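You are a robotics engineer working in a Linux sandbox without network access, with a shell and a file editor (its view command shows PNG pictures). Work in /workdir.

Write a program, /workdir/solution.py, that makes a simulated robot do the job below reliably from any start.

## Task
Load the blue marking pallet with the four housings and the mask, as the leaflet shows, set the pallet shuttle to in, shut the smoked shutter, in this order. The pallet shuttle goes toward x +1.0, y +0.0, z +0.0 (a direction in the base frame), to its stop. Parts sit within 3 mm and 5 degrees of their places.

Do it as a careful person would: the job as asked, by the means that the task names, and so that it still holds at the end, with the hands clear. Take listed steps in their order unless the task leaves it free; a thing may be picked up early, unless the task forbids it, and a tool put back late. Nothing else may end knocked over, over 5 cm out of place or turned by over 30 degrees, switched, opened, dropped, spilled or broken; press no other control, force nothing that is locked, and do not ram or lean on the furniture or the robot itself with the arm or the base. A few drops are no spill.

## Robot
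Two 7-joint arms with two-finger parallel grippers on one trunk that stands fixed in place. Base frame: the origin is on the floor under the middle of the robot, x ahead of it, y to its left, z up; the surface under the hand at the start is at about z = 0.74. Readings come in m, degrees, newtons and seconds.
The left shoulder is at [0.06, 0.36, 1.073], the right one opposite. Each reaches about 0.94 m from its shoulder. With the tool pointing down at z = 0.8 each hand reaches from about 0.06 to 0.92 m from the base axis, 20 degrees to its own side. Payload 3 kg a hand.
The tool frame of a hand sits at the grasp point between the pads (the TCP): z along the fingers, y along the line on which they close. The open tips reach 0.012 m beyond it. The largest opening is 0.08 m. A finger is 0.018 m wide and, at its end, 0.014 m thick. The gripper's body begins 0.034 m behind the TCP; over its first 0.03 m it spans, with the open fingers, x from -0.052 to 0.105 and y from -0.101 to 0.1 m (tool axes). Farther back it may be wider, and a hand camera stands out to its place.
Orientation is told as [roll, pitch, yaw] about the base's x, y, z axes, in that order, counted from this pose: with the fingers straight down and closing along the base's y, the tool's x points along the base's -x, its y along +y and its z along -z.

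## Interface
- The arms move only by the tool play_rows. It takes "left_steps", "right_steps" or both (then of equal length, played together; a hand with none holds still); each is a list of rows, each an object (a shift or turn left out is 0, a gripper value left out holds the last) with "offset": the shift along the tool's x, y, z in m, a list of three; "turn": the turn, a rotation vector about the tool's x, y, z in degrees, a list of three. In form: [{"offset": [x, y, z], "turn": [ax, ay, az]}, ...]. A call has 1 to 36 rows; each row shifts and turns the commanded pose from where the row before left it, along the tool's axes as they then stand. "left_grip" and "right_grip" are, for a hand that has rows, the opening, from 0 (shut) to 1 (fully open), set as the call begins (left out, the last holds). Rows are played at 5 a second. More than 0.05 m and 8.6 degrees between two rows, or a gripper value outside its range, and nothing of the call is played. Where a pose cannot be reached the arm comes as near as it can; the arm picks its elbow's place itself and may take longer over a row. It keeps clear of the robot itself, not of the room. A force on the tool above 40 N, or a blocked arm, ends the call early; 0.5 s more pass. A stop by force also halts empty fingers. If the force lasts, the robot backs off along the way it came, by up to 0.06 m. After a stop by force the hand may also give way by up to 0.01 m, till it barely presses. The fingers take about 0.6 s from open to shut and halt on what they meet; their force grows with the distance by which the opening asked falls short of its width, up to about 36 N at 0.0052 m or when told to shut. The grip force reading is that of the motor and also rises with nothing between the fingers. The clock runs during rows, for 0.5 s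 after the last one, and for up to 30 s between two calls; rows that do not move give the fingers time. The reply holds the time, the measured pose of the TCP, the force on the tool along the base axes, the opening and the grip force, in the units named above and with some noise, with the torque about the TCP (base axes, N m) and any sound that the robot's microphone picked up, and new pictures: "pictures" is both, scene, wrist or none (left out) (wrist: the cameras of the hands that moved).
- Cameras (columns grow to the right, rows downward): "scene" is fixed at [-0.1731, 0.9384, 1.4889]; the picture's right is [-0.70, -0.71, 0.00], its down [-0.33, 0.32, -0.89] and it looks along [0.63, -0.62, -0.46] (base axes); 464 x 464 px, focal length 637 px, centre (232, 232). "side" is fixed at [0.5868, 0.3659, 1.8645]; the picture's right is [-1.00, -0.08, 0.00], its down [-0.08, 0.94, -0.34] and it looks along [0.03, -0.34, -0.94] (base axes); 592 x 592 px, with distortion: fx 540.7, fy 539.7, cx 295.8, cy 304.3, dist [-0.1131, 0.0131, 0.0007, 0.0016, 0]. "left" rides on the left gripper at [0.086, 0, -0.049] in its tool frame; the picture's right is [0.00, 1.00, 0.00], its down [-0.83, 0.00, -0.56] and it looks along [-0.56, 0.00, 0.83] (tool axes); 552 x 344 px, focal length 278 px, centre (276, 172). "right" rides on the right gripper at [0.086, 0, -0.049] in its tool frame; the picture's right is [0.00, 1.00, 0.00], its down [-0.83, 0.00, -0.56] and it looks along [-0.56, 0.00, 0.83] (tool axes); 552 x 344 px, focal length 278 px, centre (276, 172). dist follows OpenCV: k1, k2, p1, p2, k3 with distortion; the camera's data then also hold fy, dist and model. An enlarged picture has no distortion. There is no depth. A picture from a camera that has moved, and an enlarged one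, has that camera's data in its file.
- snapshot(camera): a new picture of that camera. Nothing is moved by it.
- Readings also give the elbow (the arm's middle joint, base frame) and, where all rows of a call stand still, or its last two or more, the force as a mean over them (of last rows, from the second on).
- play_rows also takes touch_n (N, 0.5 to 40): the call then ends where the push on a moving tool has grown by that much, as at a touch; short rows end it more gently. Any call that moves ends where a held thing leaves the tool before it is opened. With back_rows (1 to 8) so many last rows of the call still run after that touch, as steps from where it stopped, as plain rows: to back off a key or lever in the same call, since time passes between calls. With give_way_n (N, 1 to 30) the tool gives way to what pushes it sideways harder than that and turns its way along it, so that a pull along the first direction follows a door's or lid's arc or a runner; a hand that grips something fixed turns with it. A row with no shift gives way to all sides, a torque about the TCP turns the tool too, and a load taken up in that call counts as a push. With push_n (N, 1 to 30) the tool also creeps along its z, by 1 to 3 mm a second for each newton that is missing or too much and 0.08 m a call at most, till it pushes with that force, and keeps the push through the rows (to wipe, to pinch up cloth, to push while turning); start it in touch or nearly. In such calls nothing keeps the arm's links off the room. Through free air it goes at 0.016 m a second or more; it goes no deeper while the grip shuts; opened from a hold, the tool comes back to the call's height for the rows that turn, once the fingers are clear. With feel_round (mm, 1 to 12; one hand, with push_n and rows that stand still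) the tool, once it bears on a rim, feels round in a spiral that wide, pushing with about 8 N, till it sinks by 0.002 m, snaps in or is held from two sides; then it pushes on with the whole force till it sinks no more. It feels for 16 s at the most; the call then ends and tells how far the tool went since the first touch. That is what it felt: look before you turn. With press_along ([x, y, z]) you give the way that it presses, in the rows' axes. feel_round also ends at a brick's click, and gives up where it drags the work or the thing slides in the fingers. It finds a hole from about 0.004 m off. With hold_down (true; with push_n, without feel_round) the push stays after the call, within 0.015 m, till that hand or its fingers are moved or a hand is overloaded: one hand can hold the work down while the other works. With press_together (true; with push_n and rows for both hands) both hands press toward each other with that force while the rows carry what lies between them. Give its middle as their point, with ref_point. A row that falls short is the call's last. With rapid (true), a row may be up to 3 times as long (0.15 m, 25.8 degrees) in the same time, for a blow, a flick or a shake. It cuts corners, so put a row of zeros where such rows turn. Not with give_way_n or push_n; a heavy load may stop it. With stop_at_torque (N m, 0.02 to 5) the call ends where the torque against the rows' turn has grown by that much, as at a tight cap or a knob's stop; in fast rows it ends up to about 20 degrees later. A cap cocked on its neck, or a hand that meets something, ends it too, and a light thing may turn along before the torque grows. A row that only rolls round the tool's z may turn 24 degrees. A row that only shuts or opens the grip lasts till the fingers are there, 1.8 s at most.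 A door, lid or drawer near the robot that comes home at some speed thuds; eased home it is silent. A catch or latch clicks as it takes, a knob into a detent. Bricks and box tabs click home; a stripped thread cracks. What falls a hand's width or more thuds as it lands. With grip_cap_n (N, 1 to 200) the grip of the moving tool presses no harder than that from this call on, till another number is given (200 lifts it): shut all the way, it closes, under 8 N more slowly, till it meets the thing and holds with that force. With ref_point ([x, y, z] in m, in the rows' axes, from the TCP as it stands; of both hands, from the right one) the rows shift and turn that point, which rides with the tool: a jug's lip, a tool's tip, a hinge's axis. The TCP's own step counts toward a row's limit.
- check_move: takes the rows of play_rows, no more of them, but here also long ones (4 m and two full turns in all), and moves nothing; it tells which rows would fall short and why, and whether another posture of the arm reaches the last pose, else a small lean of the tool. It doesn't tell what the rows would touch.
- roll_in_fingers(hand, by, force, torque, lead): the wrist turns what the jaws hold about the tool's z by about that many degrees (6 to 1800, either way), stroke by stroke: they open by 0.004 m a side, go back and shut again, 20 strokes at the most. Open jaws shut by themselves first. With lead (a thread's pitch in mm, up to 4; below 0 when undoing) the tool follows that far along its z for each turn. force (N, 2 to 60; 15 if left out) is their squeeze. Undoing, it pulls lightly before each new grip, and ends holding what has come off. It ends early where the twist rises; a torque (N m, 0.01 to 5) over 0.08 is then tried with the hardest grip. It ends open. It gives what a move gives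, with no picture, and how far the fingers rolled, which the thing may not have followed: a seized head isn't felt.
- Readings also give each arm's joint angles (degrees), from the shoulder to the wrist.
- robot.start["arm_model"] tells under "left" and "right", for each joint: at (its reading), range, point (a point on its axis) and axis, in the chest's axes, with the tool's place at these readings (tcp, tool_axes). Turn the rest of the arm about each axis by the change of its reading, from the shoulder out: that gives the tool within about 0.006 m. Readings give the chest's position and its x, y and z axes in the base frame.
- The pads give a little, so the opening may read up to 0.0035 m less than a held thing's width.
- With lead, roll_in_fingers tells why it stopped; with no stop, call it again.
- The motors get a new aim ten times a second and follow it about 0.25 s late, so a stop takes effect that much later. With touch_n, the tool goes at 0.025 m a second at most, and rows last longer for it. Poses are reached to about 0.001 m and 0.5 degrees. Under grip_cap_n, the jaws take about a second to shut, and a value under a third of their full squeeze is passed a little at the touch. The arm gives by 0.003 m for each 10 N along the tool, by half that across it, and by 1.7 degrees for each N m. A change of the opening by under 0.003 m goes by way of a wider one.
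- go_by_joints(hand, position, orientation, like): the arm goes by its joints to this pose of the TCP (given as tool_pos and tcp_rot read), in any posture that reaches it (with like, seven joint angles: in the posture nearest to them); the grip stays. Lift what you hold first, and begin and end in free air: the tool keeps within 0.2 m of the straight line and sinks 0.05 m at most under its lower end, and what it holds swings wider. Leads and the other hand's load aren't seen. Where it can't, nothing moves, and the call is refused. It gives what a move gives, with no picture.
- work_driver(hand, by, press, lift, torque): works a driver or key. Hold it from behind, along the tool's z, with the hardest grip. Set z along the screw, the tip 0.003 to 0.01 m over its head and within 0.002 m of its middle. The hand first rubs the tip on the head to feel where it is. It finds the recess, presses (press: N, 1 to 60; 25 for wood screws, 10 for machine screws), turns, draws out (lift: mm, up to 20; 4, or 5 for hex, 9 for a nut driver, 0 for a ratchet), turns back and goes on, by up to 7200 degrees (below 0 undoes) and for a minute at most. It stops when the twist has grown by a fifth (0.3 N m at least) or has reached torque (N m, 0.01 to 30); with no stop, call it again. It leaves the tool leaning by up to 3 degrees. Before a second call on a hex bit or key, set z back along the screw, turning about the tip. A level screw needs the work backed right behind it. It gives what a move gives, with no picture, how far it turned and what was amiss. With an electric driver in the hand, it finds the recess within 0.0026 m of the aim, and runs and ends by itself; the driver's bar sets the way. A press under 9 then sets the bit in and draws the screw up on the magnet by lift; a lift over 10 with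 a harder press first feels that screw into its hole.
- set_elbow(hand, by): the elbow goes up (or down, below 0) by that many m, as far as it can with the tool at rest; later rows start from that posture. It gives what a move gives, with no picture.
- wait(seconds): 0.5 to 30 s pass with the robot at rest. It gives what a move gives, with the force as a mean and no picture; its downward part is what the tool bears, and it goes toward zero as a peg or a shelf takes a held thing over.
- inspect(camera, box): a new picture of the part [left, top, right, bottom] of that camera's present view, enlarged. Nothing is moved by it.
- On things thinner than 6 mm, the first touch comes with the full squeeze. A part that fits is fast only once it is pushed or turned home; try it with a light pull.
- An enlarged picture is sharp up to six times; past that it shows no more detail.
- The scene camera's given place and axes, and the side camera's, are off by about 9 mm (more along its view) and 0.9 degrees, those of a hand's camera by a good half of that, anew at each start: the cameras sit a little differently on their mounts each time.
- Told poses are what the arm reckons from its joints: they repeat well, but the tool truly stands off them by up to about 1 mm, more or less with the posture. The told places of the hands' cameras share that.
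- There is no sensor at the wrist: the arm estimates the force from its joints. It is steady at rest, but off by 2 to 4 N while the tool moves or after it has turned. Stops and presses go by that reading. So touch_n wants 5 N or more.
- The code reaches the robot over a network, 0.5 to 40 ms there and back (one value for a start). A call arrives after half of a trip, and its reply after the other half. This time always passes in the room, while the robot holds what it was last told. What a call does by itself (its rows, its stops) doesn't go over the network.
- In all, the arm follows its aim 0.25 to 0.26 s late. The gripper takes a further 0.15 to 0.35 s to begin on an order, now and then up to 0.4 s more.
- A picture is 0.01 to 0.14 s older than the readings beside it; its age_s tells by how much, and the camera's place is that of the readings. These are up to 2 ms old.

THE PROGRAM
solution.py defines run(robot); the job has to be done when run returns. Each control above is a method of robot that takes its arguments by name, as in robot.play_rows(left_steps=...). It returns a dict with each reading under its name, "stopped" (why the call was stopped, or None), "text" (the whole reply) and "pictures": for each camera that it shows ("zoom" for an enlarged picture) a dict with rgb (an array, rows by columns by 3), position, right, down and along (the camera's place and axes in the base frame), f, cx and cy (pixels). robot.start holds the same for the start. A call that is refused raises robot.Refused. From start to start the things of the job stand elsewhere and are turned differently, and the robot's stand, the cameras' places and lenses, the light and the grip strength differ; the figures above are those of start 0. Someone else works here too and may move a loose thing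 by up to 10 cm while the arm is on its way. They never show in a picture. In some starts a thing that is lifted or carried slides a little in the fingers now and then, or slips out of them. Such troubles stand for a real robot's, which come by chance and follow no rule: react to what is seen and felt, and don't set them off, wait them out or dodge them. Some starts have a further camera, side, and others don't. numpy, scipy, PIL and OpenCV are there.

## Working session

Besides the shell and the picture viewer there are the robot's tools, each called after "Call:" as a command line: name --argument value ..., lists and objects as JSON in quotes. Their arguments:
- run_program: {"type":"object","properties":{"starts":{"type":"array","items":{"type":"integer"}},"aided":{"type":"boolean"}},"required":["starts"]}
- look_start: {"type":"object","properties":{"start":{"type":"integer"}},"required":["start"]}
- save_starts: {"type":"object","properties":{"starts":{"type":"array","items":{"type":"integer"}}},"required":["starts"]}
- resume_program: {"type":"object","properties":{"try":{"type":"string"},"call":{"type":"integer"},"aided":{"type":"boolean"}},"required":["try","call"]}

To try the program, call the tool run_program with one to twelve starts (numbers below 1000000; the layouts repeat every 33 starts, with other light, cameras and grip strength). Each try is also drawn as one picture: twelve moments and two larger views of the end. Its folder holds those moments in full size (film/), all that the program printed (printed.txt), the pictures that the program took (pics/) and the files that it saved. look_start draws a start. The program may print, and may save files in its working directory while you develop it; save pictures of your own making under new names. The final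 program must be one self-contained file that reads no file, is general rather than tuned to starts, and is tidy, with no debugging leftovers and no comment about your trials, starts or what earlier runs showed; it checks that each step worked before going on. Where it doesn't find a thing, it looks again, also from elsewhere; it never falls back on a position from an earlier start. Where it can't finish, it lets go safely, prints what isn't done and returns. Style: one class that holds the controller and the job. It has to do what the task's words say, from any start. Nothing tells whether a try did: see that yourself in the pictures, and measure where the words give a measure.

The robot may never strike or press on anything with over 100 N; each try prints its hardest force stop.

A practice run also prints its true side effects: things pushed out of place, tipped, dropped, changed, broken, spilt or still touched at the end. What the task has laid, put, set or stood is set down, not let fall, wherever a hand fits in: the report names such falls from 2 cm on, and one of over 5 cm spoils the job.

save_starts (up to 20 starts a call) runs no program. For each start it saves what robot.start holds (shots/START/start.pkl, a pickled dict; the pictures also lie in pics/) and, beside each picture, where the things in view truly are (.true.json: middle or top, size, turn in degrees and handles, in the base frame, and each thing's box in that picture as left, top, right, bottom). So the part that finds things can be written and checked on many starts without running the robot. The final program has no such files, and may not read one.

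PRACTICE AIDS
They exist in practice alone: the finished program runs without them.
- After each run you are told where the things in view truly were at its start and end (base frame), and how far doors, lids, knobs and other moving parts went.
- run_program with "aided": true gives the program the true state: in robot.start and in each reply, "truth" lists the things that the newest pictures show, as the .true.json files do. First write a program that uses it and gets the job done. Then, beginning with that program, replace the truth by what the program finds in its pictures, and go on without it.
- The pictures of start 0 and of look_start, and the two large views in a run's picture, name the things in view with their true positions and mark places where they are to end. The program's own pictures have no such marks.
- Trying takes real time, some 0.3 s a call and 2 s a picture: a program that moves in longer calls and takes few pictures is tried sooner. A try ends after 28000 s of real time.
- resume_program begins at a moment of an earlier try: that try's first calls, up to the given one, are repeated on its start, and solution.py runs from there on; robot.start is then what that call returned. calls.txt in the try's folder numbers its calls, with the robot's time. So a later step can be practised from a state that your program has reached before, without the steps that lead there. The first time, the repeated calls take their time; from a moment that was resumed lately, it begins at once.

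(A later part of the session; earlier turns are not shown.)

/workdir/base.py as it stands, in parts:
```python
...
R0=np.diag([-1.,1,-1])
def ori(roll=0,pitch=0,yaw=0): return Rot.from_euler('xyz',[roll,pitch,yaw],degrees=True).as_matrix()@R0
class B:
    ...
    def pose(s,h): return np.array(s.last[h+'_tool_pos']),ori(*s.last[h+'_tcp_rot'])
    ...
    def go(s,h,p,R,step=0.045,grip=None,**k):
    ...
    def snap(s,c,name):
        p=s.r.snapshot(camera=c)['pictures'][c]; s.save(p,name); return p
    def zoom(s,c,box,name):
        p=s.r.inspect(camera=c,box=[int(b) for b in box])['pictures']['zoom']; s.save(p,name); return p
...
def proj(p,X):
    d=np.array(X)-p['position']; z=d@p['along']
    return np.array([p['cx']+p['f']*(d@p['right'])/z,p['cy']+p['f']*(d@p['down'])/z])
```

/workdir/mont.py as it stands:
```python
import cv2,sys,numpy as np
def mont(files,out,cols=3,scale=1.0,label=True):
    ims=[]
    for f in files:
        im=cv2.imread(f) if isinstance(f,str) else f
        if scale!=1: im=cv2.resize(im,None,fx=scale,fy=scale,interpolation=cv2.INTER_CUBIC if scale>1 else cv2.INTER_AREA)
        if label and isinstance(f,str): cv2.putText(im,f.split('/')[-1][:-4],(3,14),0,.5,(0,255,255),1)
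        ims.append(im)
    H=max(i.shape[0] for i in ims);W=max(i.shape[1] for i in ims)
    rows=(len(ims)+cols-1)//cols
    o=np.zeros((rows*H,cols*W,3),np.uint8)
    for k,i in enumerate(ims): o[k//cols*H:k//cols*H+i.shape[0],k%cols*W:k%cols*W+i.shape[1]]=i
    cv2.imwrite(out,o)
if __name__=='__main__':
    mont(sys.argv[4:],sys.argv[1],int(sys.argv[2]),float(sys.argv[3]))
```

View /workdir/v/a.png

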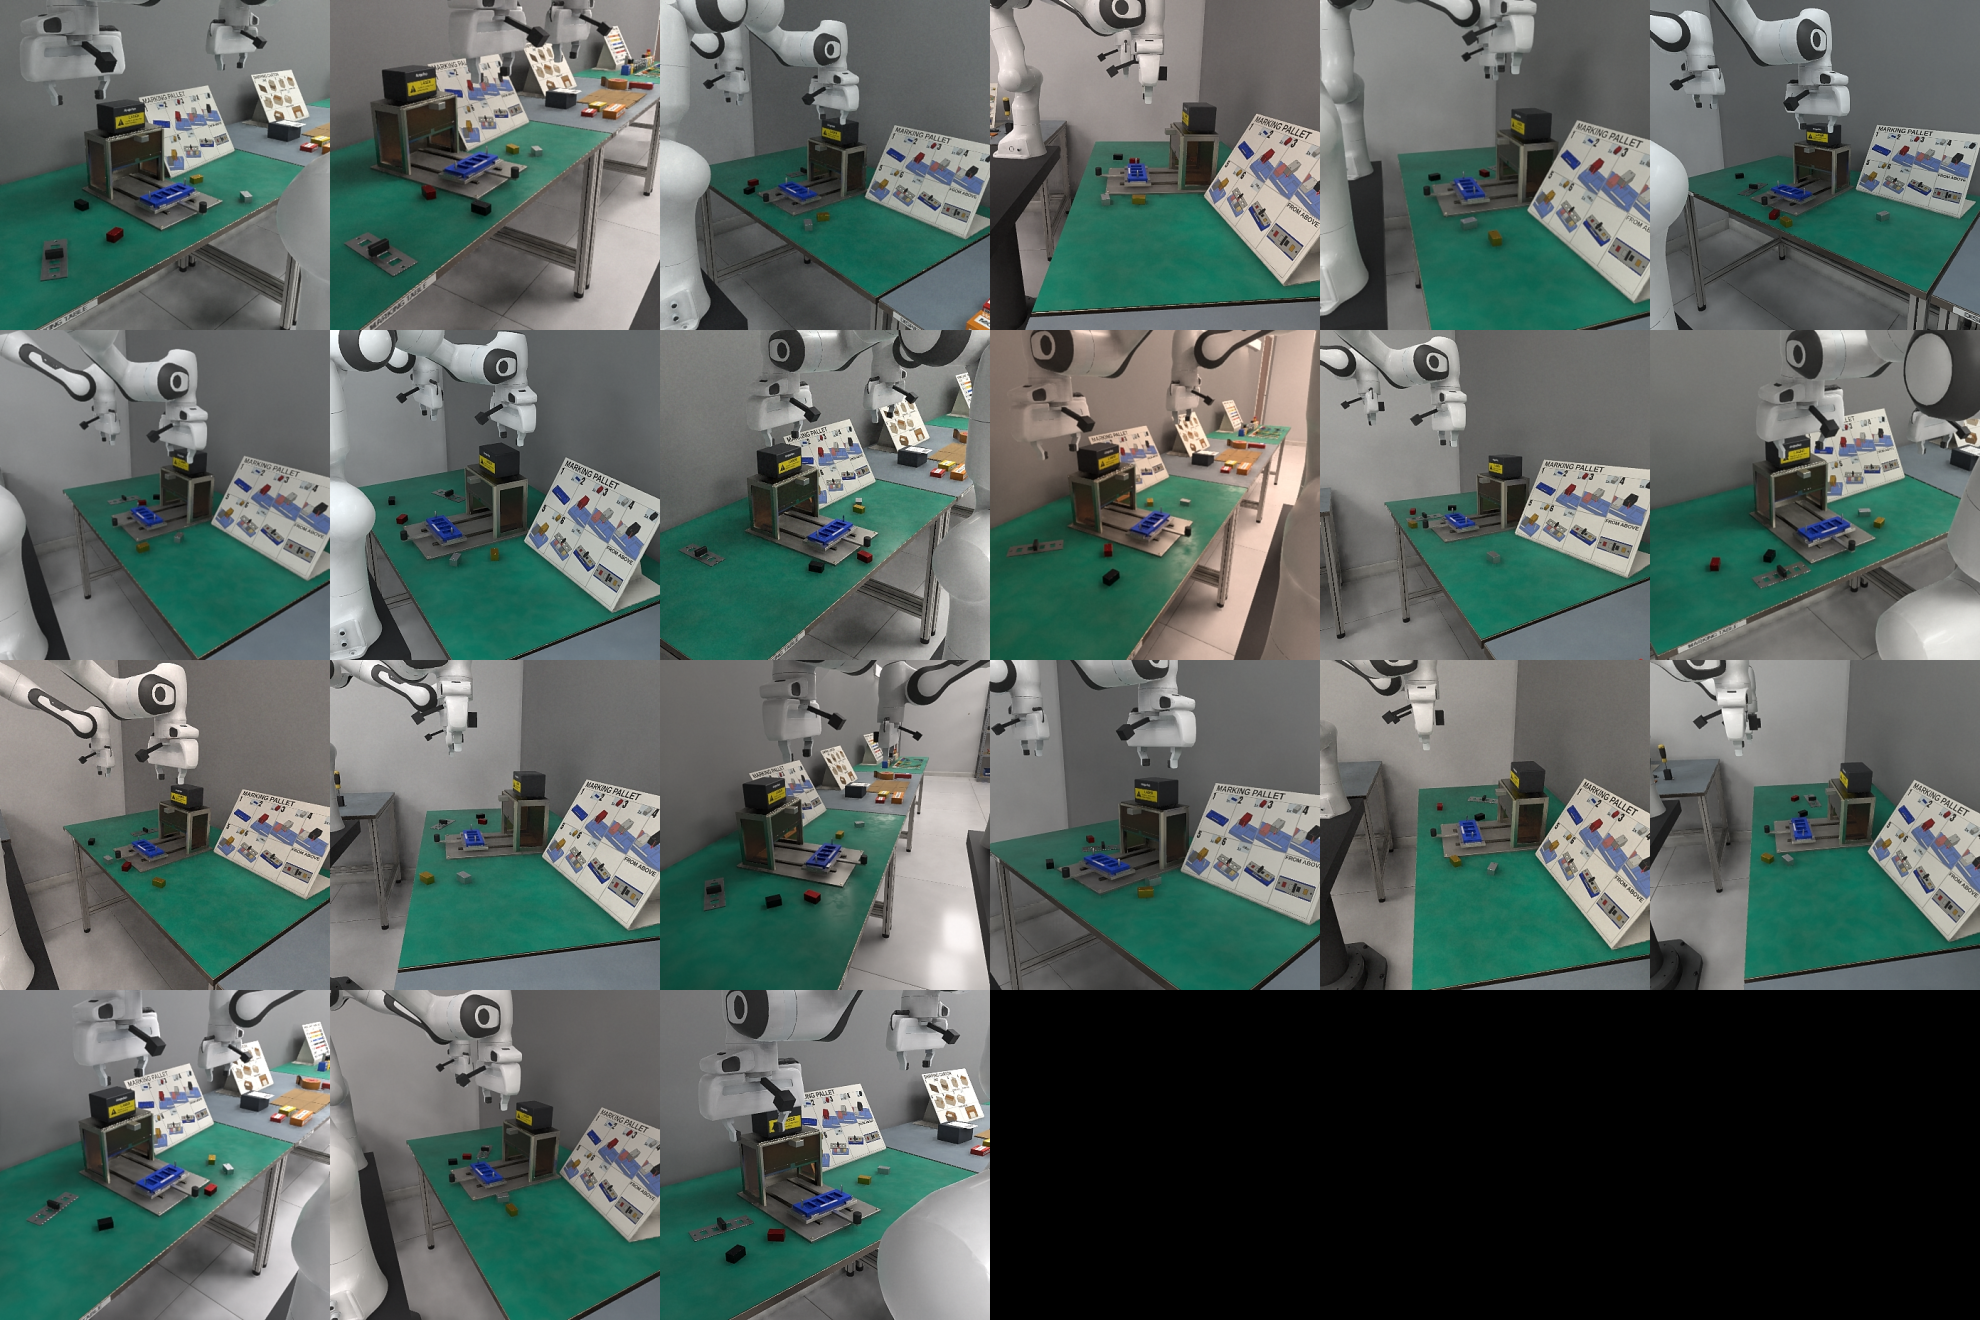

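```bash
cd /workdir; cat base.py > solution.py; cat >> solution.py <<'E'
def run(robot):
    b=B(robot)
    P=np.array([0.535,-0.01,0.78])
    def shot(h,name,X,r=0.09):
        b.go(h,*b.cmd[h])
        p=b.snap(h,name); c=proj(p,X); d=(np.array(X)-p['position'])@p['along']; w=r*p['f']/d
        q=b.zoom(h,[max(0,c[0]-w),max(0,c[1]-w*.62),min(552,c[0]+w),min(344,c[1]+w*.62)],name+'z')
        t,R=b.pose(h); print(name,np.round(R.T@(p['position']-t),4),np.round(R.T@p['along'],4),q['f'],q['cx'],q['cy'],np.round(q['along']-p['along'],4))
        pickle.dump((t,R),open(name+'_pose.pk','wb'))
    h='left'
    b.go('right',[0.45,-0.42,1.1],ori())
    b.go(h,P+[-0.03,0,0.2],ori())
    b.go(h,P+[-0.0,0,0.09],ori()); shot(h,'p0',P)
    b.go(h,P+[0.0,0,0.09],ori(0,30,0)); shot(h,'p1',P)
    b.go(h,P+[-0.05,0,0.1],ori(0,0,0))
    b.go(h,P+[-0.03,0.02,0.09],ori(0,0,-90)); shot(h,'p2',P,.12)
    b.go(h,P+[-0.03,-0.02,0.09],ori(0,0,0))
    b.go(h,P+[-0.03,-0.02,0.09],ori(0,0,90)); shot(h,'p3',P,.12)
    b.go(h,P+[-0.04,0,0.08],ori(0,0,0))
    b.go(h,P+[-0.08,0,0.06],ori(0,-30,0)); shot(h,'p4',P)
    shot(h,'pin',P+[0,0.07,0.012],.025)
    b.go(h,P+[-0.13,0,0.09],ori(0,0,0)); shot(h,'knob0',[0.4,-0.01,0.78],.05)
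    b.go(h,P+[-0.13,0.06,0.07],ori(0,0,-90)); shot(h,'knob1',[0.4,-0.01,0.78],.06)
    b.go(h,P+[-0.03,0.0,0.2],ori(0,0,0))
    b.go(h,P+[0.0,0.0,0.2],ori(0,-25,0)); shot(h,'sh0',[0.646,-0.01,0.922],.05)
    b.go(h,P+[0.0,0.0,0.3],ori(0,0,0))
    b.go(h,P+[0.10,0.22,0.3],ori(0,0,-90))
    b.go(h,P+[0.10,0.22,0.18],ori(-25,0,-90)); shot(h,'sh1',[0.66,-0.01,0.9],.08)
    b.go(h,P+[0.10,0.25,0.3],ori(0,0,-90));  shot(h,'st1',[0.66,-0.01,0.88],.25)
    b.go(h,[0.528,0.216,1.0],ori(0,0,0))
    b.go(h,[0.528,0.216,0.85],ori(0,0,113-180)); shot(h,'m0',[0.528,0.216,0.745],.1)
    b.go(h,[0.528,0.216,0.85],ori(0,0,23)); shot(h,'m1',[0.528,0.216,0.745],.12)
    b.go(h,[0.528,0.216,0.82],ori(0,30,-67)); shot(h,'m2',[0.528,0.216,0.745],.1)
    for c in ('scene','side'):
        p=b.snap(c,c); x=proj(p,[0.62,-0.01,0.86]); b.zoom(c,[x[0]-110,x[1]-110,x[0]+110,x[1]+110],c+'z')
E
```

```text
(no output)
```

Call:
run_program --starts '[4]' --aided true

```text
start 4: the program ran to its end; ended at 62 s after 68 calls; force stops 0; side effects: none; picture: runs/004_start4/film.png
truly, at the start (base frame, m): sensor housing middle [0.38, 0.087, 0.751], turned 59.0 degrees; sensor housing middle [0.38, -0.091, 0.751], turned 40.0 degrees; sensor housing middle [0.612, 0.375, 0.751], turned -162.0 degrees; sensor housing middle [0.631, -0.221, 0.751], turned -175.0 degrees; marking mask middle [0.528, 0.216, 0.751], turned 23.0 degrees; pallet shuttle middle [0.523, -0.01, 0.763], slid to 0.0 (shut 0.0, open 0.195); smoked shutter middle [0.668, -0.01, 0.894], slid to 0.0846 (shut 0.0, open 0.085); marking pallet middle [0.535, -0.01, 0.785], turned -90.0 degrees; leaflet middle [0.865, -0.348, 0.873], turned -81.0 degrees
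truly, at the end (base frame, m): sensor housing middle [0.38, 0.087, 0.751], turned 59.0 degrees; sensor housing middle [0.38, -0.091, 0.751], turned 40.0 degrees; sensor housing middle [0.612, 0.375, 0.751], turned -162.0 degrees; sensor housing middle [0.631, -0.221, 0.751], turned -175.0 degrees; marking mask middle [0.528, 0.216, 0.751], turned 23.0 degrees; pallet shuttle middle [0.523, -0.01, 0.763], slid to 0.0 (shut 0.0, open 0.195); smoked shutter middle [0.668, -0.01, 0.894], slid to 0.0846 (shut 0.0, open 0.085); marking pallet middle [0.535, -0.01, 0.785], turned -90.0 degrees
truly, parts that move: pallet shuttle slides from 0 (shut) to 195 (open) mm: 0 at the start, 0 to 0 on the way, 0 at the end; smoked shutter slides from 0 (shut) to 85 (open) mm: 84.6 at the start, 84.6 to 84.6 on the way, 84.6 at the end
 mm [-0.2 -0.3 -0.1] deg 0.14 None [0.4, 0.1, 1.3] 0.0799 [59.5, 9.9, -20.7, 127.1, -27.1, 26.8, 62.2] 38.5
sh0 [ 0.0859  0.0005 -0.048 ] [-0.5623  0.0023  0.8269] 1173.6 282.3 -112.4 [0. 0. 0.]
go left [ 0.535 -0.01   1.08 ] err mm [-1.1 -0.2 -0.2] deg 0.24 None [0.5, -0.8, 0.1] 0.0799 [52.6, 9.2, -15.4, 105.8, 2.5, 65.4, 36.2] 40.1
go left [0.635 0.21  1.08 ] err mm [ 0.1 -0.4  0.6] deg 0.3 None [1.6, -1.3, -1.2] 0.0799 [32.5, 8.1, -18.9, 107.2, 3.1, 65.3, -77.7] 43.0
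go left [0.635 0.21  0.96 ] err mm [ 1.2  0.  -0.2] deg 0.42 None [0.9, -1.6, -1.4] 0.0799 [28.3, 30.5, -18.9, 91.1, 13.6, 84.6, -84.4] 44.5
go left [0.6362 0.21   0.9598] err mm [-0.1 -0.1  0.2] deg 0.1 None [1.2, -1.5, -1.6] 0.0799 [28.3, 30.6, -18.9, 91.0, 13.6, 84.8, -84.3] 45.2
sh1 [ 0.0869  0.0005 -0.0486] [-5.636e-01  5.000e-04  8.261e-01] 863.7 120.9 -189.4 [0. 0. 0.]
go left [0.635 0.24  1.08 ] err mm [-0.8  0.2  0.1] deg 0.33 None [2.2, 0.0, -2.0] 0.0799 [32.2, 6.5, -21.2, 109.5, 2.6, 64.1, -79.9] 46.7
go left [0.6342 0.2402 1.0801] err mm [-0.1  0.2  0. ] deg 0.14 None [1.8, -0.5, -2.2] 0.0799 [32.2, 6.6, -21.2, 109.4, 2.7, 64.3, -79.9] 47.4
st1 [ 0.0866  0.0006 -0.0478] [-5.630e-01  2.000e-04  8.264e-01] 435.5 250.2 75.0 [0. 0. 0.]
go left [0.528 0.216 1.   ] err mm [ 0.1 -0.4  0.2] deg 0.14 None [0.6, -0.6, 0.9] 0.0799 [33.8, -4.8, -16.6, 135.2, -1.7, 49.5, 18.6] 50.5
go left [0.528 0.216 0.85 ] err mm [ 0.2  0.1 -0.3] deg 0.42 None [0.9, -0.8, -0.7] 0.0799 [33.9, 14.0, -15.8, 139.5, 8.9, 27.1, -56.7] 52.9
go left [0.5282 0.2161 0.8497] err mm [-0.1 -0.4 -0.1] deg 0.2 None [1.0, -0.5, -0.8] 0.0799 [33.9, 14.0, -15.8, 139.5, 8.9, 27.1, -56.5] 53.6
m0 [ 0.0865  0.0006 -0.0479] [-5.630e-01 -3.000e-04  8.265e-01] 480.4 277.7 214.3 [0. 0. 0.]
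go left [0.528 0.216 0.85 ] err mm [-0.2 -0.8 -0.6] deg 0.22 None [-0.4, 0.2, 0.8] 0.0799 [47.0, 15.5, -28.0, 139.1, 15.6, 28.1, 29.2] 56.7
go left [0.5278 0.2152 0.8494] err mm [ 0.  -0.2  0.1] deg 0.3 None [-0.3, 0.0, 0.7] 0.0799 [47.0, 15.5, -27.9, 139.1, 15.6, 28.1, 29.0] 57.4
m1 [ 0.0851  0.0002 -0.048 ] [-5.621e-01  5.000e-04  8.270e-01] 401.4 275.3 206.6 [0. 0. 0.]
go left [0.528 0.216 0.82 ] err mm [0.2 0.3 0.4] deg 0.26 None [-0.7, -0.8, -0.4] 0.0799 [44.7, 27.6, -21.6, 122.8, -13.1, 54.3, -33.7] 60.5
go left [0.5282 0.2163 0.8204] err mm [ 0.1  0.2 -0.1] deg 0.2 None [-0.4, -0.7, -0.5] 0.0799 [44.6, 27.7, -21.6, 122.7, -13.0, 54.5, -33.7] 61.2
m2 [ 0.086   0.0008 -0.0479] [-5.630e-01 -4.000e-04  8.265e-01] 450.8 280.0 65.6 [0. 0. 0.]
```

```bash
cd /workdir; R=runs/004_start4; grep -v '^go' $R/printed.txt | cut -c1-100; python3 mont.py v/a.png 3 1 $R/p0z.png $R/p1z.png $R/p2z.png $R/p3z.png $R/p4z.png $R/pinz.png $R/knob0z.png $R/knob1z.png $R/sh0z.png $R/sh1z.png $R/st1z.png $R/m0z.png $R/m1z.png $R/m2z.png $R/sh0.png; python3 mont.py v/b.png 2 1.3 $R/scenez.png $R/sidez.png
```

```text
p0 [ 0.0857  0.0007 -0.0482] [-5.620e-01  5.000e-04  8.272e-01] 499.2 277.8 194.4 [0. 0. 0.]
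p1 [ 0.0853  0.0006 -0.0486] [-5.622e-01  1.000e-04  8.270e-01] 547.1 278.9 59.0 [0.     0.0001 0.  
p2 [ 0.0867  0.0008 -0.0481] [-0.5628 -0.      0.8265] 400.4 209.9 147.6 [0. 0. 0.]
p3 [ 0.0854 -0.0003 -0.0483] [-0.5618  0.0012  0.8273] 399.3 345.5 151.2 [0. 0. 0.]
p4 [ 0.0859  0.0007 -0.0479] [-0.562   0.0012  0.8271] 571.5 283.2 94.0 [0. 0. 0.]
pin [ 0.086   0.0007 -0.0479] [-0.562   0.0012  0.8271] 1996.6 -466.0 -225.9 [0. 0. 0.]
knob0 [ 0.0856  0.0005 -0.048 ] [-5.622e-01  3.000e-04  8.270e-01] 878.5 277.6 235.1 [0.     0.0001 
knob1 [ 0.0867  0.0004 -0.0484] [-5.620e-01  5.000e-04  8.272e-01] 831.0 304.3 -80.1 [0. 0. 0.]
sh0 [ 0.0859  0.0005 -0.048 ] [-0.5623  0.0023  0.8269] 1173.6 282.3 -112.4 [0. 0. 0.]
sh1 [ 0.0869  0.0005 -0.0486] [-5.636e-01  5.000e-04  8.261e-01] 863.7 120.9 -189.4 [0. 0. 0.]
st1 [ 0.0866  0.0006 -0.0478] [-5.630e-01  2.000e-04  8.264e-01] 435.5 250.2 75.0 [0. 0. 0.]
m0 [ 0.0865  0.0006 -0.0479] [-5.630e-01 -3.000e-04  8.265e-01] 480.4 277.7 214.3 [0. 0. 0.]
m1 [ 0.0851  0.0002 -0.048 ] [-5.621e-01  5.000e-04  8.270e-01] 401.4 275.3 206.6 [0. 0. 0.]
m2 [ 0.086   0.0008 -0.0479] [-5.630e-01 -4.000e-04  8.265e-01] 450.8 280.0 65.6 [0. 0. 0.]
```

View /workdir/v/a.png

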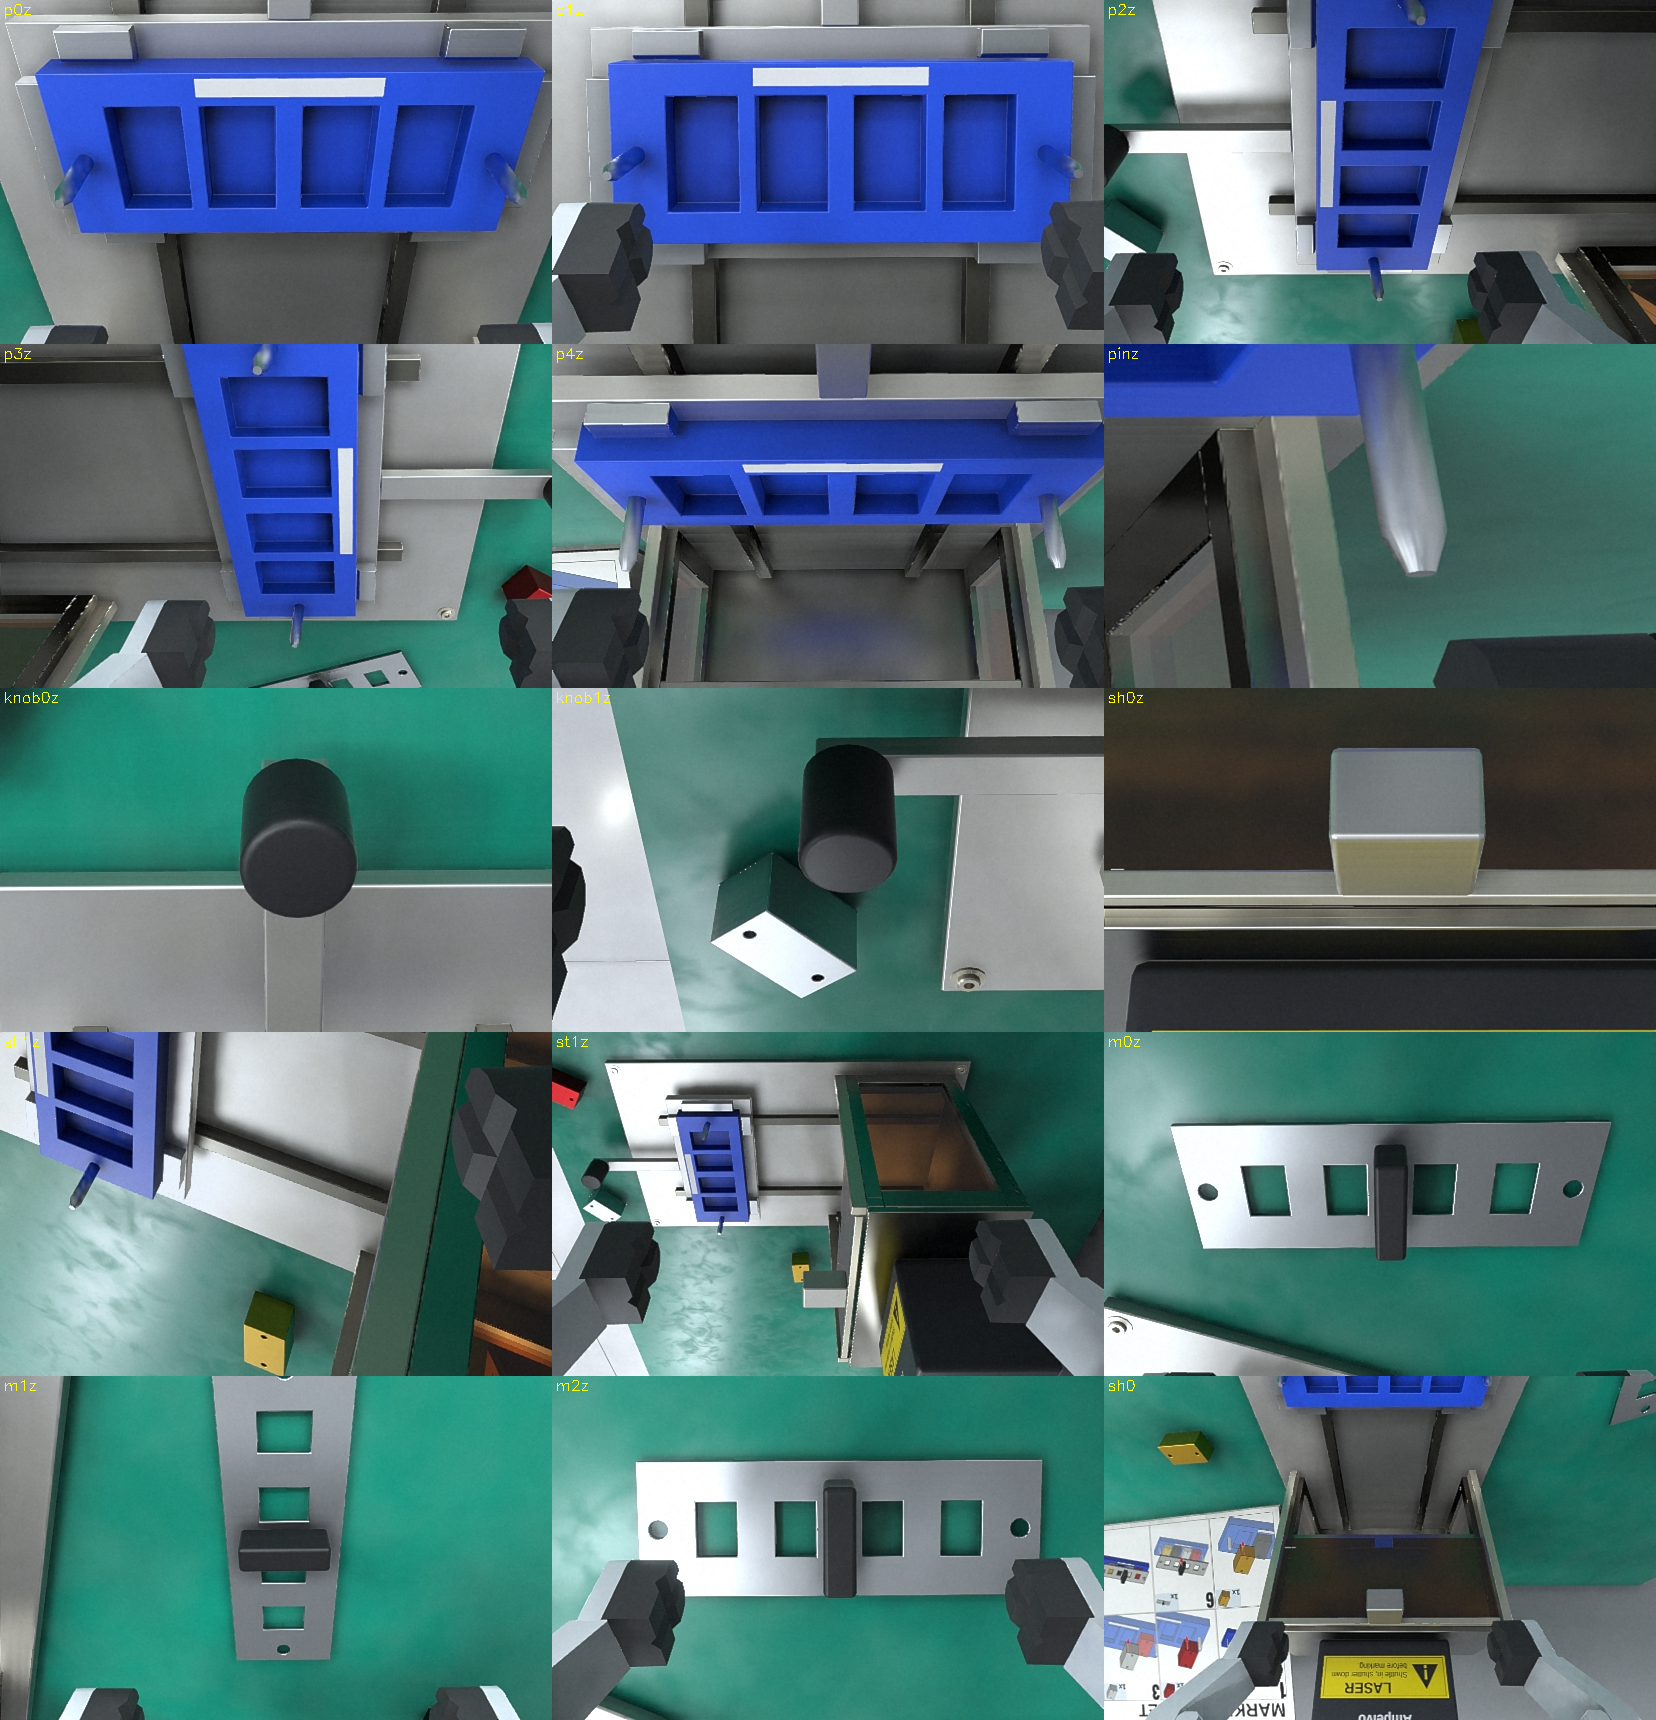

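View /workdir/v/b.png

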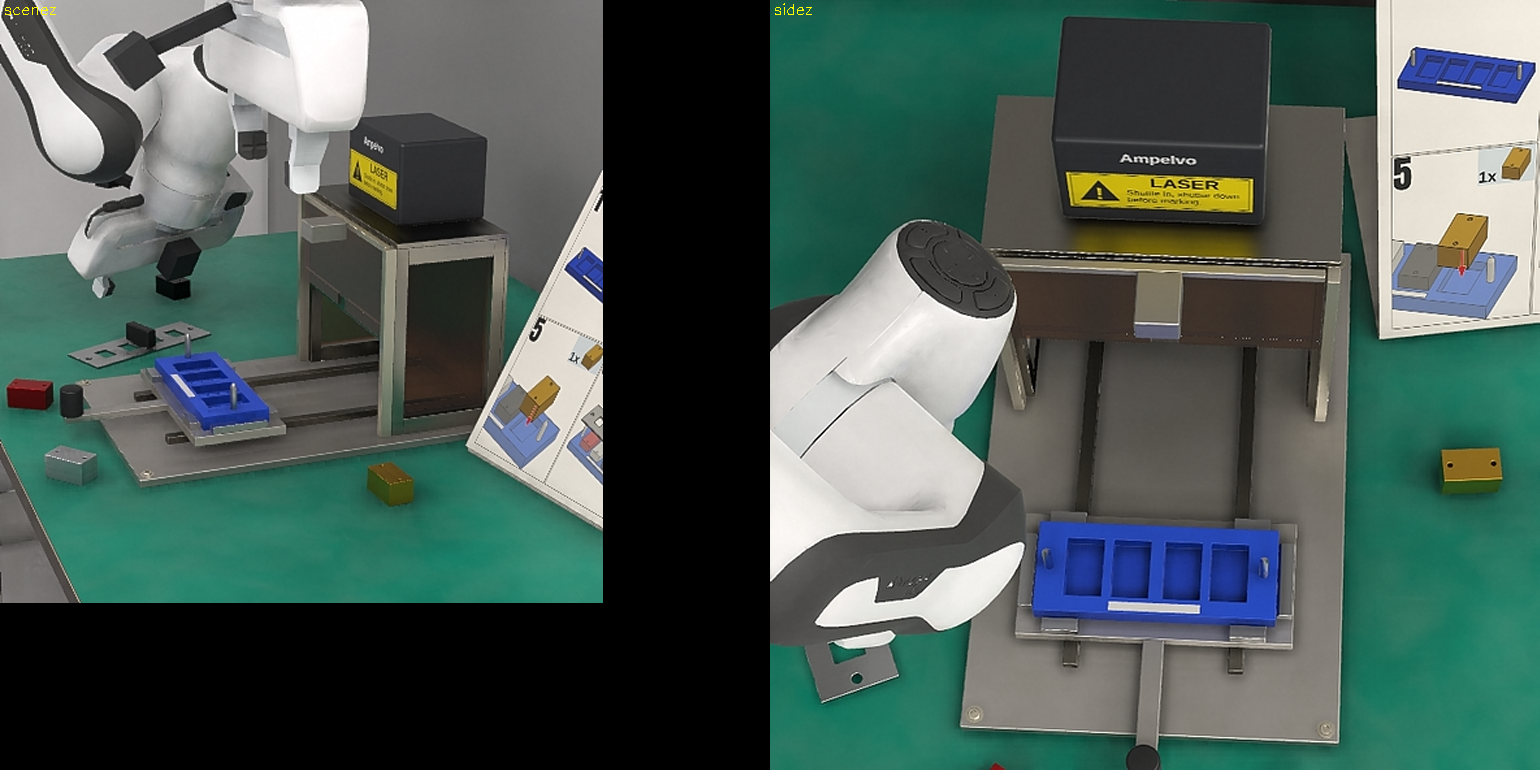

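```bash
cd /workdir; cat > fit.py <<'E'
import numpy as np, cv2, pickle
from scipy.spatial.transform import Rotation as Rot
from scipy.optimize import least_squares
def load(f):
    p=pickle.load(open(f+'.pkl','rb'))
    return dict(R=np.array([p['right'],p['down'],p['along']]).T,p=np.array(p['position']),f=p['f'],c=np.array([p['cx'],p['cy']])-0.5,img=cv2.GaussianBlur(p['rgb'].astype(np.float32),(0,0),0.8),rgb=p['rgb'])
def corr(c,v):
    d=dict(c); d['p']=c['p']+c['R']@v[:3]; d['R']=c['R']@Rot.from_rotvec(v[3:]).as_matrix(); return d
def pr(c,X):
    q=(X-c['p'])@c['R']; return q[...,:2]/q[...,2:]*c['f']+c['c']
def back(c,uv,z):
    d=c['R']@np.r_[(np.array(uv)-c['c'])/c['f'],1]; return c['p']+d*(z-c['p'][2])/d[2]
def tri(cs,uvs):
    A=0;b=0
    for c,uv in zip(cs,uvs):
        d=c['R']@np.r_[(np.array(uv)-c['c'])/c['f'],1]; d/=np.linalg.norm(d); M=np.eye(3)-np.outer(d,d); A=A+M; b=b+M@c['p']
    return np.linalg.solve(A,b)
def rect(cx,cy,hx,hy,z,n=12):
    P=np.array([[cx-hx,cy-hy,z],[cx+hx,cy-hy,z],[cx+hx,cy+hy,z],[cx-hx,cy+hy,z]]); t=np.linspace(.1,.9,n)[:,None]
    X=np.vstack([P[i]+(P[(i+1)%4]-P[i])*t for i in range(4)]); T=np.vstack([np.tile((P[(i+1)%4]-P[i])/np.linalg.norm(P[(i+1)%4]-P[i]),(n,1)) for i in range(4)])
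    return X,T
def search(c,X,T,r):
    u=pr(c,X); t=pr(c,X+T*1e-4)-u; t/=np.linalg.norm(t,axis=1)[:,None]; n=t[:,::-1]*[1,-1]
    s=np.arange(-r-1,r+1.01,.5)
    prof=0
    for k in(-2,-1,0,1,2):
        g=(u[:,None]+n[:,None]*s[None,:,None]+t[:,None]*k).astype(np.float32)
        prof=prof+cv2.remap(c['img'],g[...,0],g[...,1],cv2.INTER_LINEAR,borderMode=cv2.BORDER_REPLICATE)/5
    G=np.linalg.norm(prof[:,2:]-prof[:,:-2],axis=2); s=s[1:-1]
    k=(G*np.exp(-.5*(s/r)**2))[:,1:-1].argmax(1)+1; i=np.arange(len(u))
    a,b,d=G[i,k-1],G[i,k],G[i,k+1]; off=s[k]+.5*np.clip(.5*(a-d)/np.minimum(a-2*b+d,-1e-6),-1,1)
    ok=(b>4)&(u[:,0]>3)&(u[:,0]<548)&(u[:,1]>3)&(u[:,1]<340)
    return u+n*off[:,None],n,ok
E
cat > meas.py <<'E'
from fit import *
import sys
R='runs/004_start4/'
names=['p0z','p1z','p2z','p3z','p4z']
cams=[load(R+n) for n in names]
def model(g,P):
    parts=[rect(0,0,.032,.08,0,24)]+[rect(g[8],y,g[0],g[1],0) for y in(-g[2],-g[3],g[3],g[2])]+[rect(g[4],0,g[5],g[6],g[7])]
    return np.vstack([p[0] for p in parts])+P,np.vstack([p[1] for p in parts])
g0=np.array([.0205,.0125,.048,.017,-.027,.003,.03,0,0])
pts={'p0z':[(37,74),(544,71),(497,232),(81,233)],'p1z':[(57,64),(521,62),(518,241),(61,243)],'p3z':[(356,272),(245,272),(329,34),(220,34)],'p2z':[(213,268),(321,268),(244,29),(351,29)]}
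C={'p0z':[(-.032,-.08),(-.032,.08),(.032,.08),(.032,-.08)],'p3z':[(-.032,.08),(.032,.08),(-.0205,-.0605),(.0205,-.0605)],'p2z':[(-.032,-.08),(.032,-.08),(-.0205,.0605),(.0205,.0605)]}; C['p1z']=C['p0z']
def r0(v):
    return np.concatenate([(pr(corr(cams[names.index(n)],v[:6]),np.c_[C[n],np.zeros(4)]+v[6:9])-pts[n]).ravel() for n in pts])
v=least_squares(r0,np.r_[np.zeros(6),.535,-.01,.78],x_scale=1e-3).x; print('init',np.round(v*1000,2),np.abs(r0(v)).max())
V=np.tile(v[:6],(5,1)); P=v[6:9]; g=g0.copy()
for r in(6,4,3,2,2):
    obs=[search(corr(c,V[i]),*model(g,P),r) for i,c in enumerate(cams)]
    def res(x):
        X,_=model(x[30:],P)
        return np.concatenate([(((pr(corr(c,x[6*i:6*i+6]),X)-o[0])*o[1]).sum(1))[o[2]] for i,(c,o) in enumerate(zip(cams,obs))])
    x=least_squares(res,np.r_[V.ravel(),g],x_scale=1e-3,loss='cauchy',f_scale=.4).x; V=x[:30].reshape(5,6); g=x[30:]
print('geom',np.round(g*1000,2),'med res',np.median(np.abs(res(x))))
print(np.round(V[:,:3]*1000,2),np.round(np.degrees(V[:,3:]),3))
true=[corr(c,V[i]) for i,c in enumerate(cams)]
for mode in('cam','tool'):
    told=[]
    for n,c in zip(names,cams):
        t,Rt=pickle.load(open(R+n[:-1]+'_pose.pk','rb')); d=dict(c)
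        if mode=='tool': d['p']=t+Rt@[.086,0,-.048]
        told.append(d)
    def r1(v): return np.concatenate([corr(c,v[:6])['p']-(k['p']-P+v[6:9]) for c,k in zip(told,true)])
    w=least_squares(r1,np.r_[np.zeros(6),P],x_scale=1e-3).x; print(mode,np.round(w*1000,2),'\n',np.round(r1(w).reshape(-1,3)*1000,2))
    if mode=='cam': pickle.dump((np.r_[w[:3],V[:,3:].mean(0)],w[6:9],true,P),open('cal4.pk','wb'))
ims=[]
for c in true:
    im=c['rgb'][...,::-1].copy()
    for u in pr(c,model(g,P)[0]): cv2.circle(im,tuple(np.round(u).astype(int)),1,(0,255,255),-1)
    ims.append(im)
from mont import mont; mont(ims,'v/a.png',3)
E
python3 meas.py
```

```text
init [ -4.45   3.02 -11.41  -7.21   4.03   5.73 535.44  -9.12 778.84] 2.7467106923076585
geom [ 2.049e+01  1.255e+01  4.813e+01  1.711e+01 -2.696e+01  3.150e+00
  3.022e+01  6.100e-01  2.000e-02] med res 0.1412464263799051
[[ -2.99   3.92 -10.75]
 [ -3.01   4.36 -11.2 ]
 [ -2.63   3.12 -11.09]
 [ -3.38   3.19 -10.74]
 [ -3.52   3.96 -11.28]] [[-0.195 -0.065  0.333]
 [-0.093 -0.027  0.341]
 [-0.434 -0.282  0.22 ]
 [-0.45  -0.066  0.337]
 [-0.177  0.046  0.176]]
cam [  -3.12    3.82  -11.61  -19.94 -772.38 -544.28  534.99   -9.14  779.43] 
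 [[-0.12 -0.11  0.07]
 [-0.12 -0.09 -0.22]
 [-0.04 -0.27  0.24]
 [ 0.18  0.05  0.49]
 [ 0.09  0.42 -0.58]]
tool [  -2.94    4.24  -12.37 -155.64 -918.62 -158.43  534.47   -9.71  780.09] 
 [[ 0.03 -0.06  0.07]
 [-0.16  0.03 -0.24]
 [-0.17 -0.33  0.34]
 [ 0.27 -0.12  0.34]
 [ 0.03  0.48 -0.51]]
```

```bash
cd /workdir; cat > meas2.py <<'E'
from fit import *
np.set_printoptions(suppress=True,precision=1)
R='runs/004_start4/'
v,Pc,true,P=pickle.load(open('cal4.pk','rb'))
def cam(n): return corr(load(R+n),v)
O=np.array([Pc[0],Pc[1],0.0])
def T(name,**k): print(name,(tri([cam(n) for n in k],list(k.values()))-O)*1000)
def Bk(name,n,uv,z): print(name,(back(cam(n),uv,z)-O)*1000)
T('pin tip -y',p0z=(68,201),p1z=(55,177),p2z=(275,297),p4z=(75,225))
T('pin tip +y',p1z=(526,174),p2z=(316,21),p3z=(296,301),p4z=(509,224))
T('pocket floor far corner',p0z=(310,194),p1z=(304,201),p2z=(319,146))
T('knob top',knob0z=(298,181),knob1z=(295,176),st1z=(41,144))
for uv in[(240,176),(357,176)]: Bk('knob w','knob0z',uv,0.794)
T('plate corner -y',p2z=(110,274),knob1z=(390,302),st1z=(97,194))
Bk('plate +y front','st1z',(54,30),0.748);Bk('plate +y back','st1z',(419,32),0.748)
T('handle front top +y',sh0z=(380,148),st1z=(252,259))
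T('handle front top -y',sh0z=(226,148),st1z=(252,273))
T('handle front bot +y',sh0z=(378,61),st1z=(252,241))
T('handle back top +y',sh0z=(373,205),st1z=(294,259))
Bk('post foot +y front','st1z',(285,46),0.748);Bk('post foot +y back','st1z',(409,48),0.748)
Bk('post foot','sh0',(364,97),.748);Bk('post foot','sh0',(189,97),.748)
T('frame top +y',sh0=(408,252),st1z=(301,181))
Bk('top back','st1z',(480,178),0.935)
Bk('arm','knob0z',(265,230),0.766);Bk('arm','knob0z',(324,230),0.766)
T('shuttle corner',p0z=(6,23),p1z=(39,29))
T('block',p0z=(54,31),p1z=(81,33),p4z=(33,68))
T('block',p0z=(132,53),p1z=(147,55))
O=np.array([0.528,0.216,0]); Rm=Rot.from_euler('z',-23,degrees=True).as_matrix()
def M(name,**k): print(name,Rm@(tri([cam(n) for n in k],list(k.values()))-O)*1000)
def MB(name,n,uv,z): print(name,Rm@(back(cam(n),uv,z)-O)*1000)
M('mask corner',m0z=(68,94),m2z=(85,86)); M('mask corner',m0z=(507,91),m2z=(490,85))
for uv in[(85,86),(490,85),(144,126),(184,126),(185,180),(223,126),(265,180),(311,126),(352,180),(389,125),(430,180),(96,154),(116,154),(458,152),(478,152)]: MB('m','m2z',uv,0.7415)
M('handle top',m0z=(271,129),m2z=(272,111));M('handle top',m0z=(304,129),m2z=(304,111));M('handle top',m0z=(301,227),m2z=(304,221))
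E
python3 meas2.py
```

```text
pin tip -y [  1.1 -70.6 803.7]
pin tip +y [  0.2  71.3 804.6]
pocket floor far corner [ 17.2   6.5 778.1]
knob top [-134.     0.5  788.2]
knob w [-138.   -10.8  794. ]
knob w [-137.9   10.2  794. ]
plate corner -y [-103.6 -119.3  751.3]
plate +y front [-101.6  125.6  748. ]
plate +y back [271.1 122.3 748. ]
handle front top +y [ 98.3  13.2 930.4]
handle front top -y [ 98.9 -13.4 928.6]
handle front bot +y [ 98.4  13.5 913.8]
handle back top +y [132.7  14.1 931. ]
post foot +y front [134.5 106.  748. ]
post foot +y back [264.8 103.2 748. ]
post foot [136.1 102.8 748. ]
post foot [ 135.5 -107.7  748. ]
frame top +y [132.3 108.7 934.2]
top back [254.4 112.2 935. ]
arm [-107.2   -6.9  766. ]
arm [-107.2    6.5  766. ]
shuttle corner [-42.7 -92.5 763.6]
block [-41.3 -75.2 768. ]
block [-33.  -52.5 764.9]
mask corner [-79.   26.1 739.9]
mask corner [ 81.   26.3 739.7]
m [-78.3  26.3 741.5]
m [ 80.3  26.5 741.5]
m [-55.6  10.4 741.5]
m [-39.8  10.4 741.5]
m [-39.8 -11.4 741.5]
m [-24.4  10.4 741.5]
m [ -8.  -11.4 741.5]
m [ 10.2  10.3 741.5]
m [ 26.6 -11.4 741.5]
m [ 41.   10.7 741.5]
m [ 57.7 -11.5 741.5]
m [-74.8  -0.8 741.5]
m [-66.9  -0.8 741.5]
m [ 68.5  -0.2 741.5]
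m [ 76.4  -0.2 741.5]
handle top [ -4.9  18.6 754.6]
handle top [  6.7  18.7 754.8]
handle top [  6.5 -20.8 758.6]
```

```bash
cd /workdir; cat base.py > solution.py; cat >> solution.py <<'E'
def run(robot):
    b=B(robot)
    P=np.array([0.535,-0.01,0.78])
    def shot(h,name,box=None):
        b.go(h,*b.cmd[h])
        p=b.snap(h,name)
        if box: b.zoom(h,box,name+'z')
        pickle.dump(b.pose(h),open(name+'_pose.pk','wb'))
    b.go('right',[0.45,-0.25,1.1],ori(0,0,90))
    b.go('right',[0.45,-0.22,1.03],ori(56,0,0)@R0@ori(0,0,90))
    b.go('left',[0.45,0.1,1.03],ori(0,0,0)); shot('right','g0'); pickle.dump(b.pose('left'),open('g0_l.pk','wb'))
    b.go('left',[0.45,0.1,1.03],ori(0,0,-90)); shot('right','g1'); pickle.dump(b.pose('left'),open('g1_l.pk','wb'))
    b.go('right',[0.45,-0.35,1.1],ori(0,0,90))
    h='left'
    box=[166,150,386,340]
    for name,x,y,yaw,py in(('red',0.38,0.087,-121,0.048),('silver',0.38,-0.091,-140,0.017),('black',0.612,0.375,-162,-0.017)):
        R=ori(0,0,yaw)
        b.go(h,[x,y,0.88],R,grip=0.75)
        b.go(h,[x,y,0.80],R); shot(h,name+'_a',[166,100,386,290])
        b.go(h,[x,y,0.763],R,step=0.01); shot(h,name+'_b',box)
        b.go(h,[x,y,0.763],R,grip=0); print(b.last['text']);shot(h,name+'_c',box)
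        b.go(h,[x,y,0.86],R); shot(h,name+'_d',box)
        R=ori(0,0,-90)
        b.go(h,P+[-0.04,py,0.075],R)
        b.go(h,P+[-0.04,py,0.055],R)
        b.go(h,P+[0,py,0.045],R,step=0.01); shot(h,name+'_e',box)
        b.go(h,P+[0,py,0.026],R,step=0.005);b.go(h,P+[0,py,0.026],R); shot(h,name+'_f',box)
        b.go(h,P+[0,py,0.008],R,step=0.002,touch_n=6); print(b.last['text']); shot(h,name+'_g',box)
        b.go(h,*b.cmd[h],grip=0.62);b.go(h,*b.cmd[h])
        b.go(h,P+[0,py,0.05],R,step=0.01);shot(h,name+'_h')
        b.go(h,P+[-0.04,py,0.06],R)
        b.go(h,P+[-0.04,py,0.1],R)
E
```

```text
(no output)
```

Call:
run_program --starts '[4]' --aided true

```text
start 4: the program ran to its end; ended at 109 s after 126 calls; force stops 2, the hardest at 41 N; side effects: wm pallet on the floor; picture: runs/005_start4/film.png
truly, at the start (base frame, m): sensor housing middle [0.38, 0.087, 0.751], turned 59.0 degrees; sensor housing middle [0.38, -0.091, 0.751], turned 40.0 degrees; sensor housing middle [0.612, 0.375, 0.751], turned -162.0 degrees; sensor housing middle [0.631, -0.221, 0.751], turned -175.0 degrees; marking mask middle [0.528, 0.216, 0.751], turned 23.0 degrees; pallet shuttle middle [0.523, -0.01, 0.763], slid to 0.0 (shut 0.0, open 0.195); smoked shutter middle [0.668, -0.01, 0.894], slid to 0.0846 (shut 0.0, open 0.085); marking pallet middle [0.535, -0.01, 0.785], turned -90.0 degrees; leaflet middle [0.865, -0.348, 0.873], turned -81.0 degrees
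truly, at the end (base frame, m): sensor housing middle [0.401, 0.18, 0.751], turned 74.0 degrees; sensor housing middle [0.381, -0.092, 0.751], turned 39.0 degrees; sensor housing middle [0.536, -0.027, 0.777], turned -91.0 degrees; sensor housing middle [0.631, -0.221, 0.751], turned -175.0 degrees; marking mask middle [0.528, 0.216, 0.751], turned 23.0 degrees; pallet shuttle middle [0.523, -0.01, 0.763], slid to 0.0001 (shut 0.0, open 0.195); smoked shutter middle [0.668, -0.01, 0.894], slid to 0.0846 (shut 0.0, open 0.085)
truly, parts that move: pallet shuttle slides from 0 (shut) to 195 (open) mm: 0 at the start, 0 to 0.1 on the way, 0.1 at the end; smoked shutter slides from 0 (shut) to 85 (open) mm: 84.6 at the start, 84.6 to 84.6 on the way, 84.6 at the end
  0.806] err mm [-0.8  0.2  0.8] deg 0.14 None [0.4, 0.0, -0.1] 0.0394 [36.2, 33.8, 3.0, 112.9, -3.2, 33.2, -48.6] 99.1
go left [ 0.5342 -0.0268  0.8068] err mm [ 0.1  0.  -0.2] deg 0.1 None [0.4, 0.0, -0.1] 0.0394 [36.2, 33.9, 3.0, 112.9, -3.2, 33.3, -48.6] 99.8
go left [ 0.535 -0.027  0.788] err mm [1.  0.5 1.1] deg 0.57 stopped in row 10 (left hand): the force on the tool changed by as much as was asked; the commanded pose now lies on the row's line, as far along as the tool got [0.2, 0.3, 1.1] 0.0394 [35.6, 36.2, 3.4, 112.3, -3.1, 31.5, -49.4] 102.9
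clock: 102.9
left_tool_pos: [0.536, -0.0265, 0.7891]
left_tcp_rot: [-0.1, -0.4, -90.4]
left_force: [0.2, 0.3, 1.1]
left_torque: [0.16, -0.02, 0.11]
left_finger_gap: 0.0394
left_grip_force: 21.2
left_joint angles: [35.6, 36.2, 3.4, 112.3, -3.1, 31.5, -49.4]
left_elbow: [0.263, 0.209, 1.2789]
right_tool_pos: [0.4502, -0.3502, 1.1011]
right_tcp_rot: [-0.3, 0.0, 89.8]
right_force: [1.0, -1.1, -3.2]
right_torque: [-0.11, -0.56, -0.02]
right_finger_gap: 0.0799
right_grip_force: 0.0
right_joint angles: [13.6, -29.9, -10.8, 143.4, -5.9, 65.9, -83.3]
right_elbow: [-0.0209, -0.3961, 1.387]
left joints allow a turn about the tool's z of: [190.0, -200.0]
chest position: [-0.0, 0.0001, 1.0734]
chest axes: [[1.0, 0.0, 0.0], [0.0, 1.0, 0.0], [0.0, 0.0, 1.0]]
stops so far: 2, the hardest at 41 N
stopped in row 10 (left hand): the force on the tool changed by as much as was asked; the commanded pose now lies on the row's line, as far along as the tool got
go left [ 0.536  -0.0265  0.7891] err mm [0. 0. 0.] deg 0.0 None [0.1, 0.5, 1.1] 0.0394 [35.6, 36.2, 3.4, 112.3, -3.1, 31.5, -49.4] 103.6
go left [ 0.536  -0.0265  0.7891] err mm [0. 0. 0.] deg 0.0 None [0.1, 0.5, 0.7] 0.0494 [35.6, 36.2, 3.4, 112.3, -3.1, 31.5, -49.4] 104.9
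go left [ 0.536  -0.0265  0.7891] err mm [0. 0. 0.] deg 0.0 None [0.1, 0.6, 0.7] 0.0494 [35.6, 36.2, 3.4, 112.3, -3.1, 31.5, -49.4] 105.6
go left [ 0.535 -0.027  0.83 ] err mm [-0.1 -0.3  0.3] deg 0.37 None [-0.1, 0.1, 1.0] 0.0494 [35.6, 31.3, 3.6, 112.9, -3.1, 36.3, -48.7] 107.2
go left [ 0.5349 -0.0273  0.8303] err mm [ 0.  -0.1 -0.2] deg 0.0 None [0.1, 0.1, 1.2] 0.0494 [35.6, 31.3, 3.6, 112.9, -3.1, 36.3, -48.7] 107.9
go left [ 0.495 -0.027  0.84 ] err mm [ 0.1  0.7 -0. ] deg 0.32 None [1.8, -0.1, 0.4] 0.0494 [37.4, 25.9, 4.2, 120.6, -3.7, 33.3, -45.6] 108.7
go left [ 0.495 -0.027  0.88 ] err mm [-0.7 -0.4 -0.5] deg 0.14 None [0.0, 1.2, -0.3] 0.0494 [36.7, 21.4, 5.1, 120.4, -2.9, 38.4, -46.2] 109.5
```

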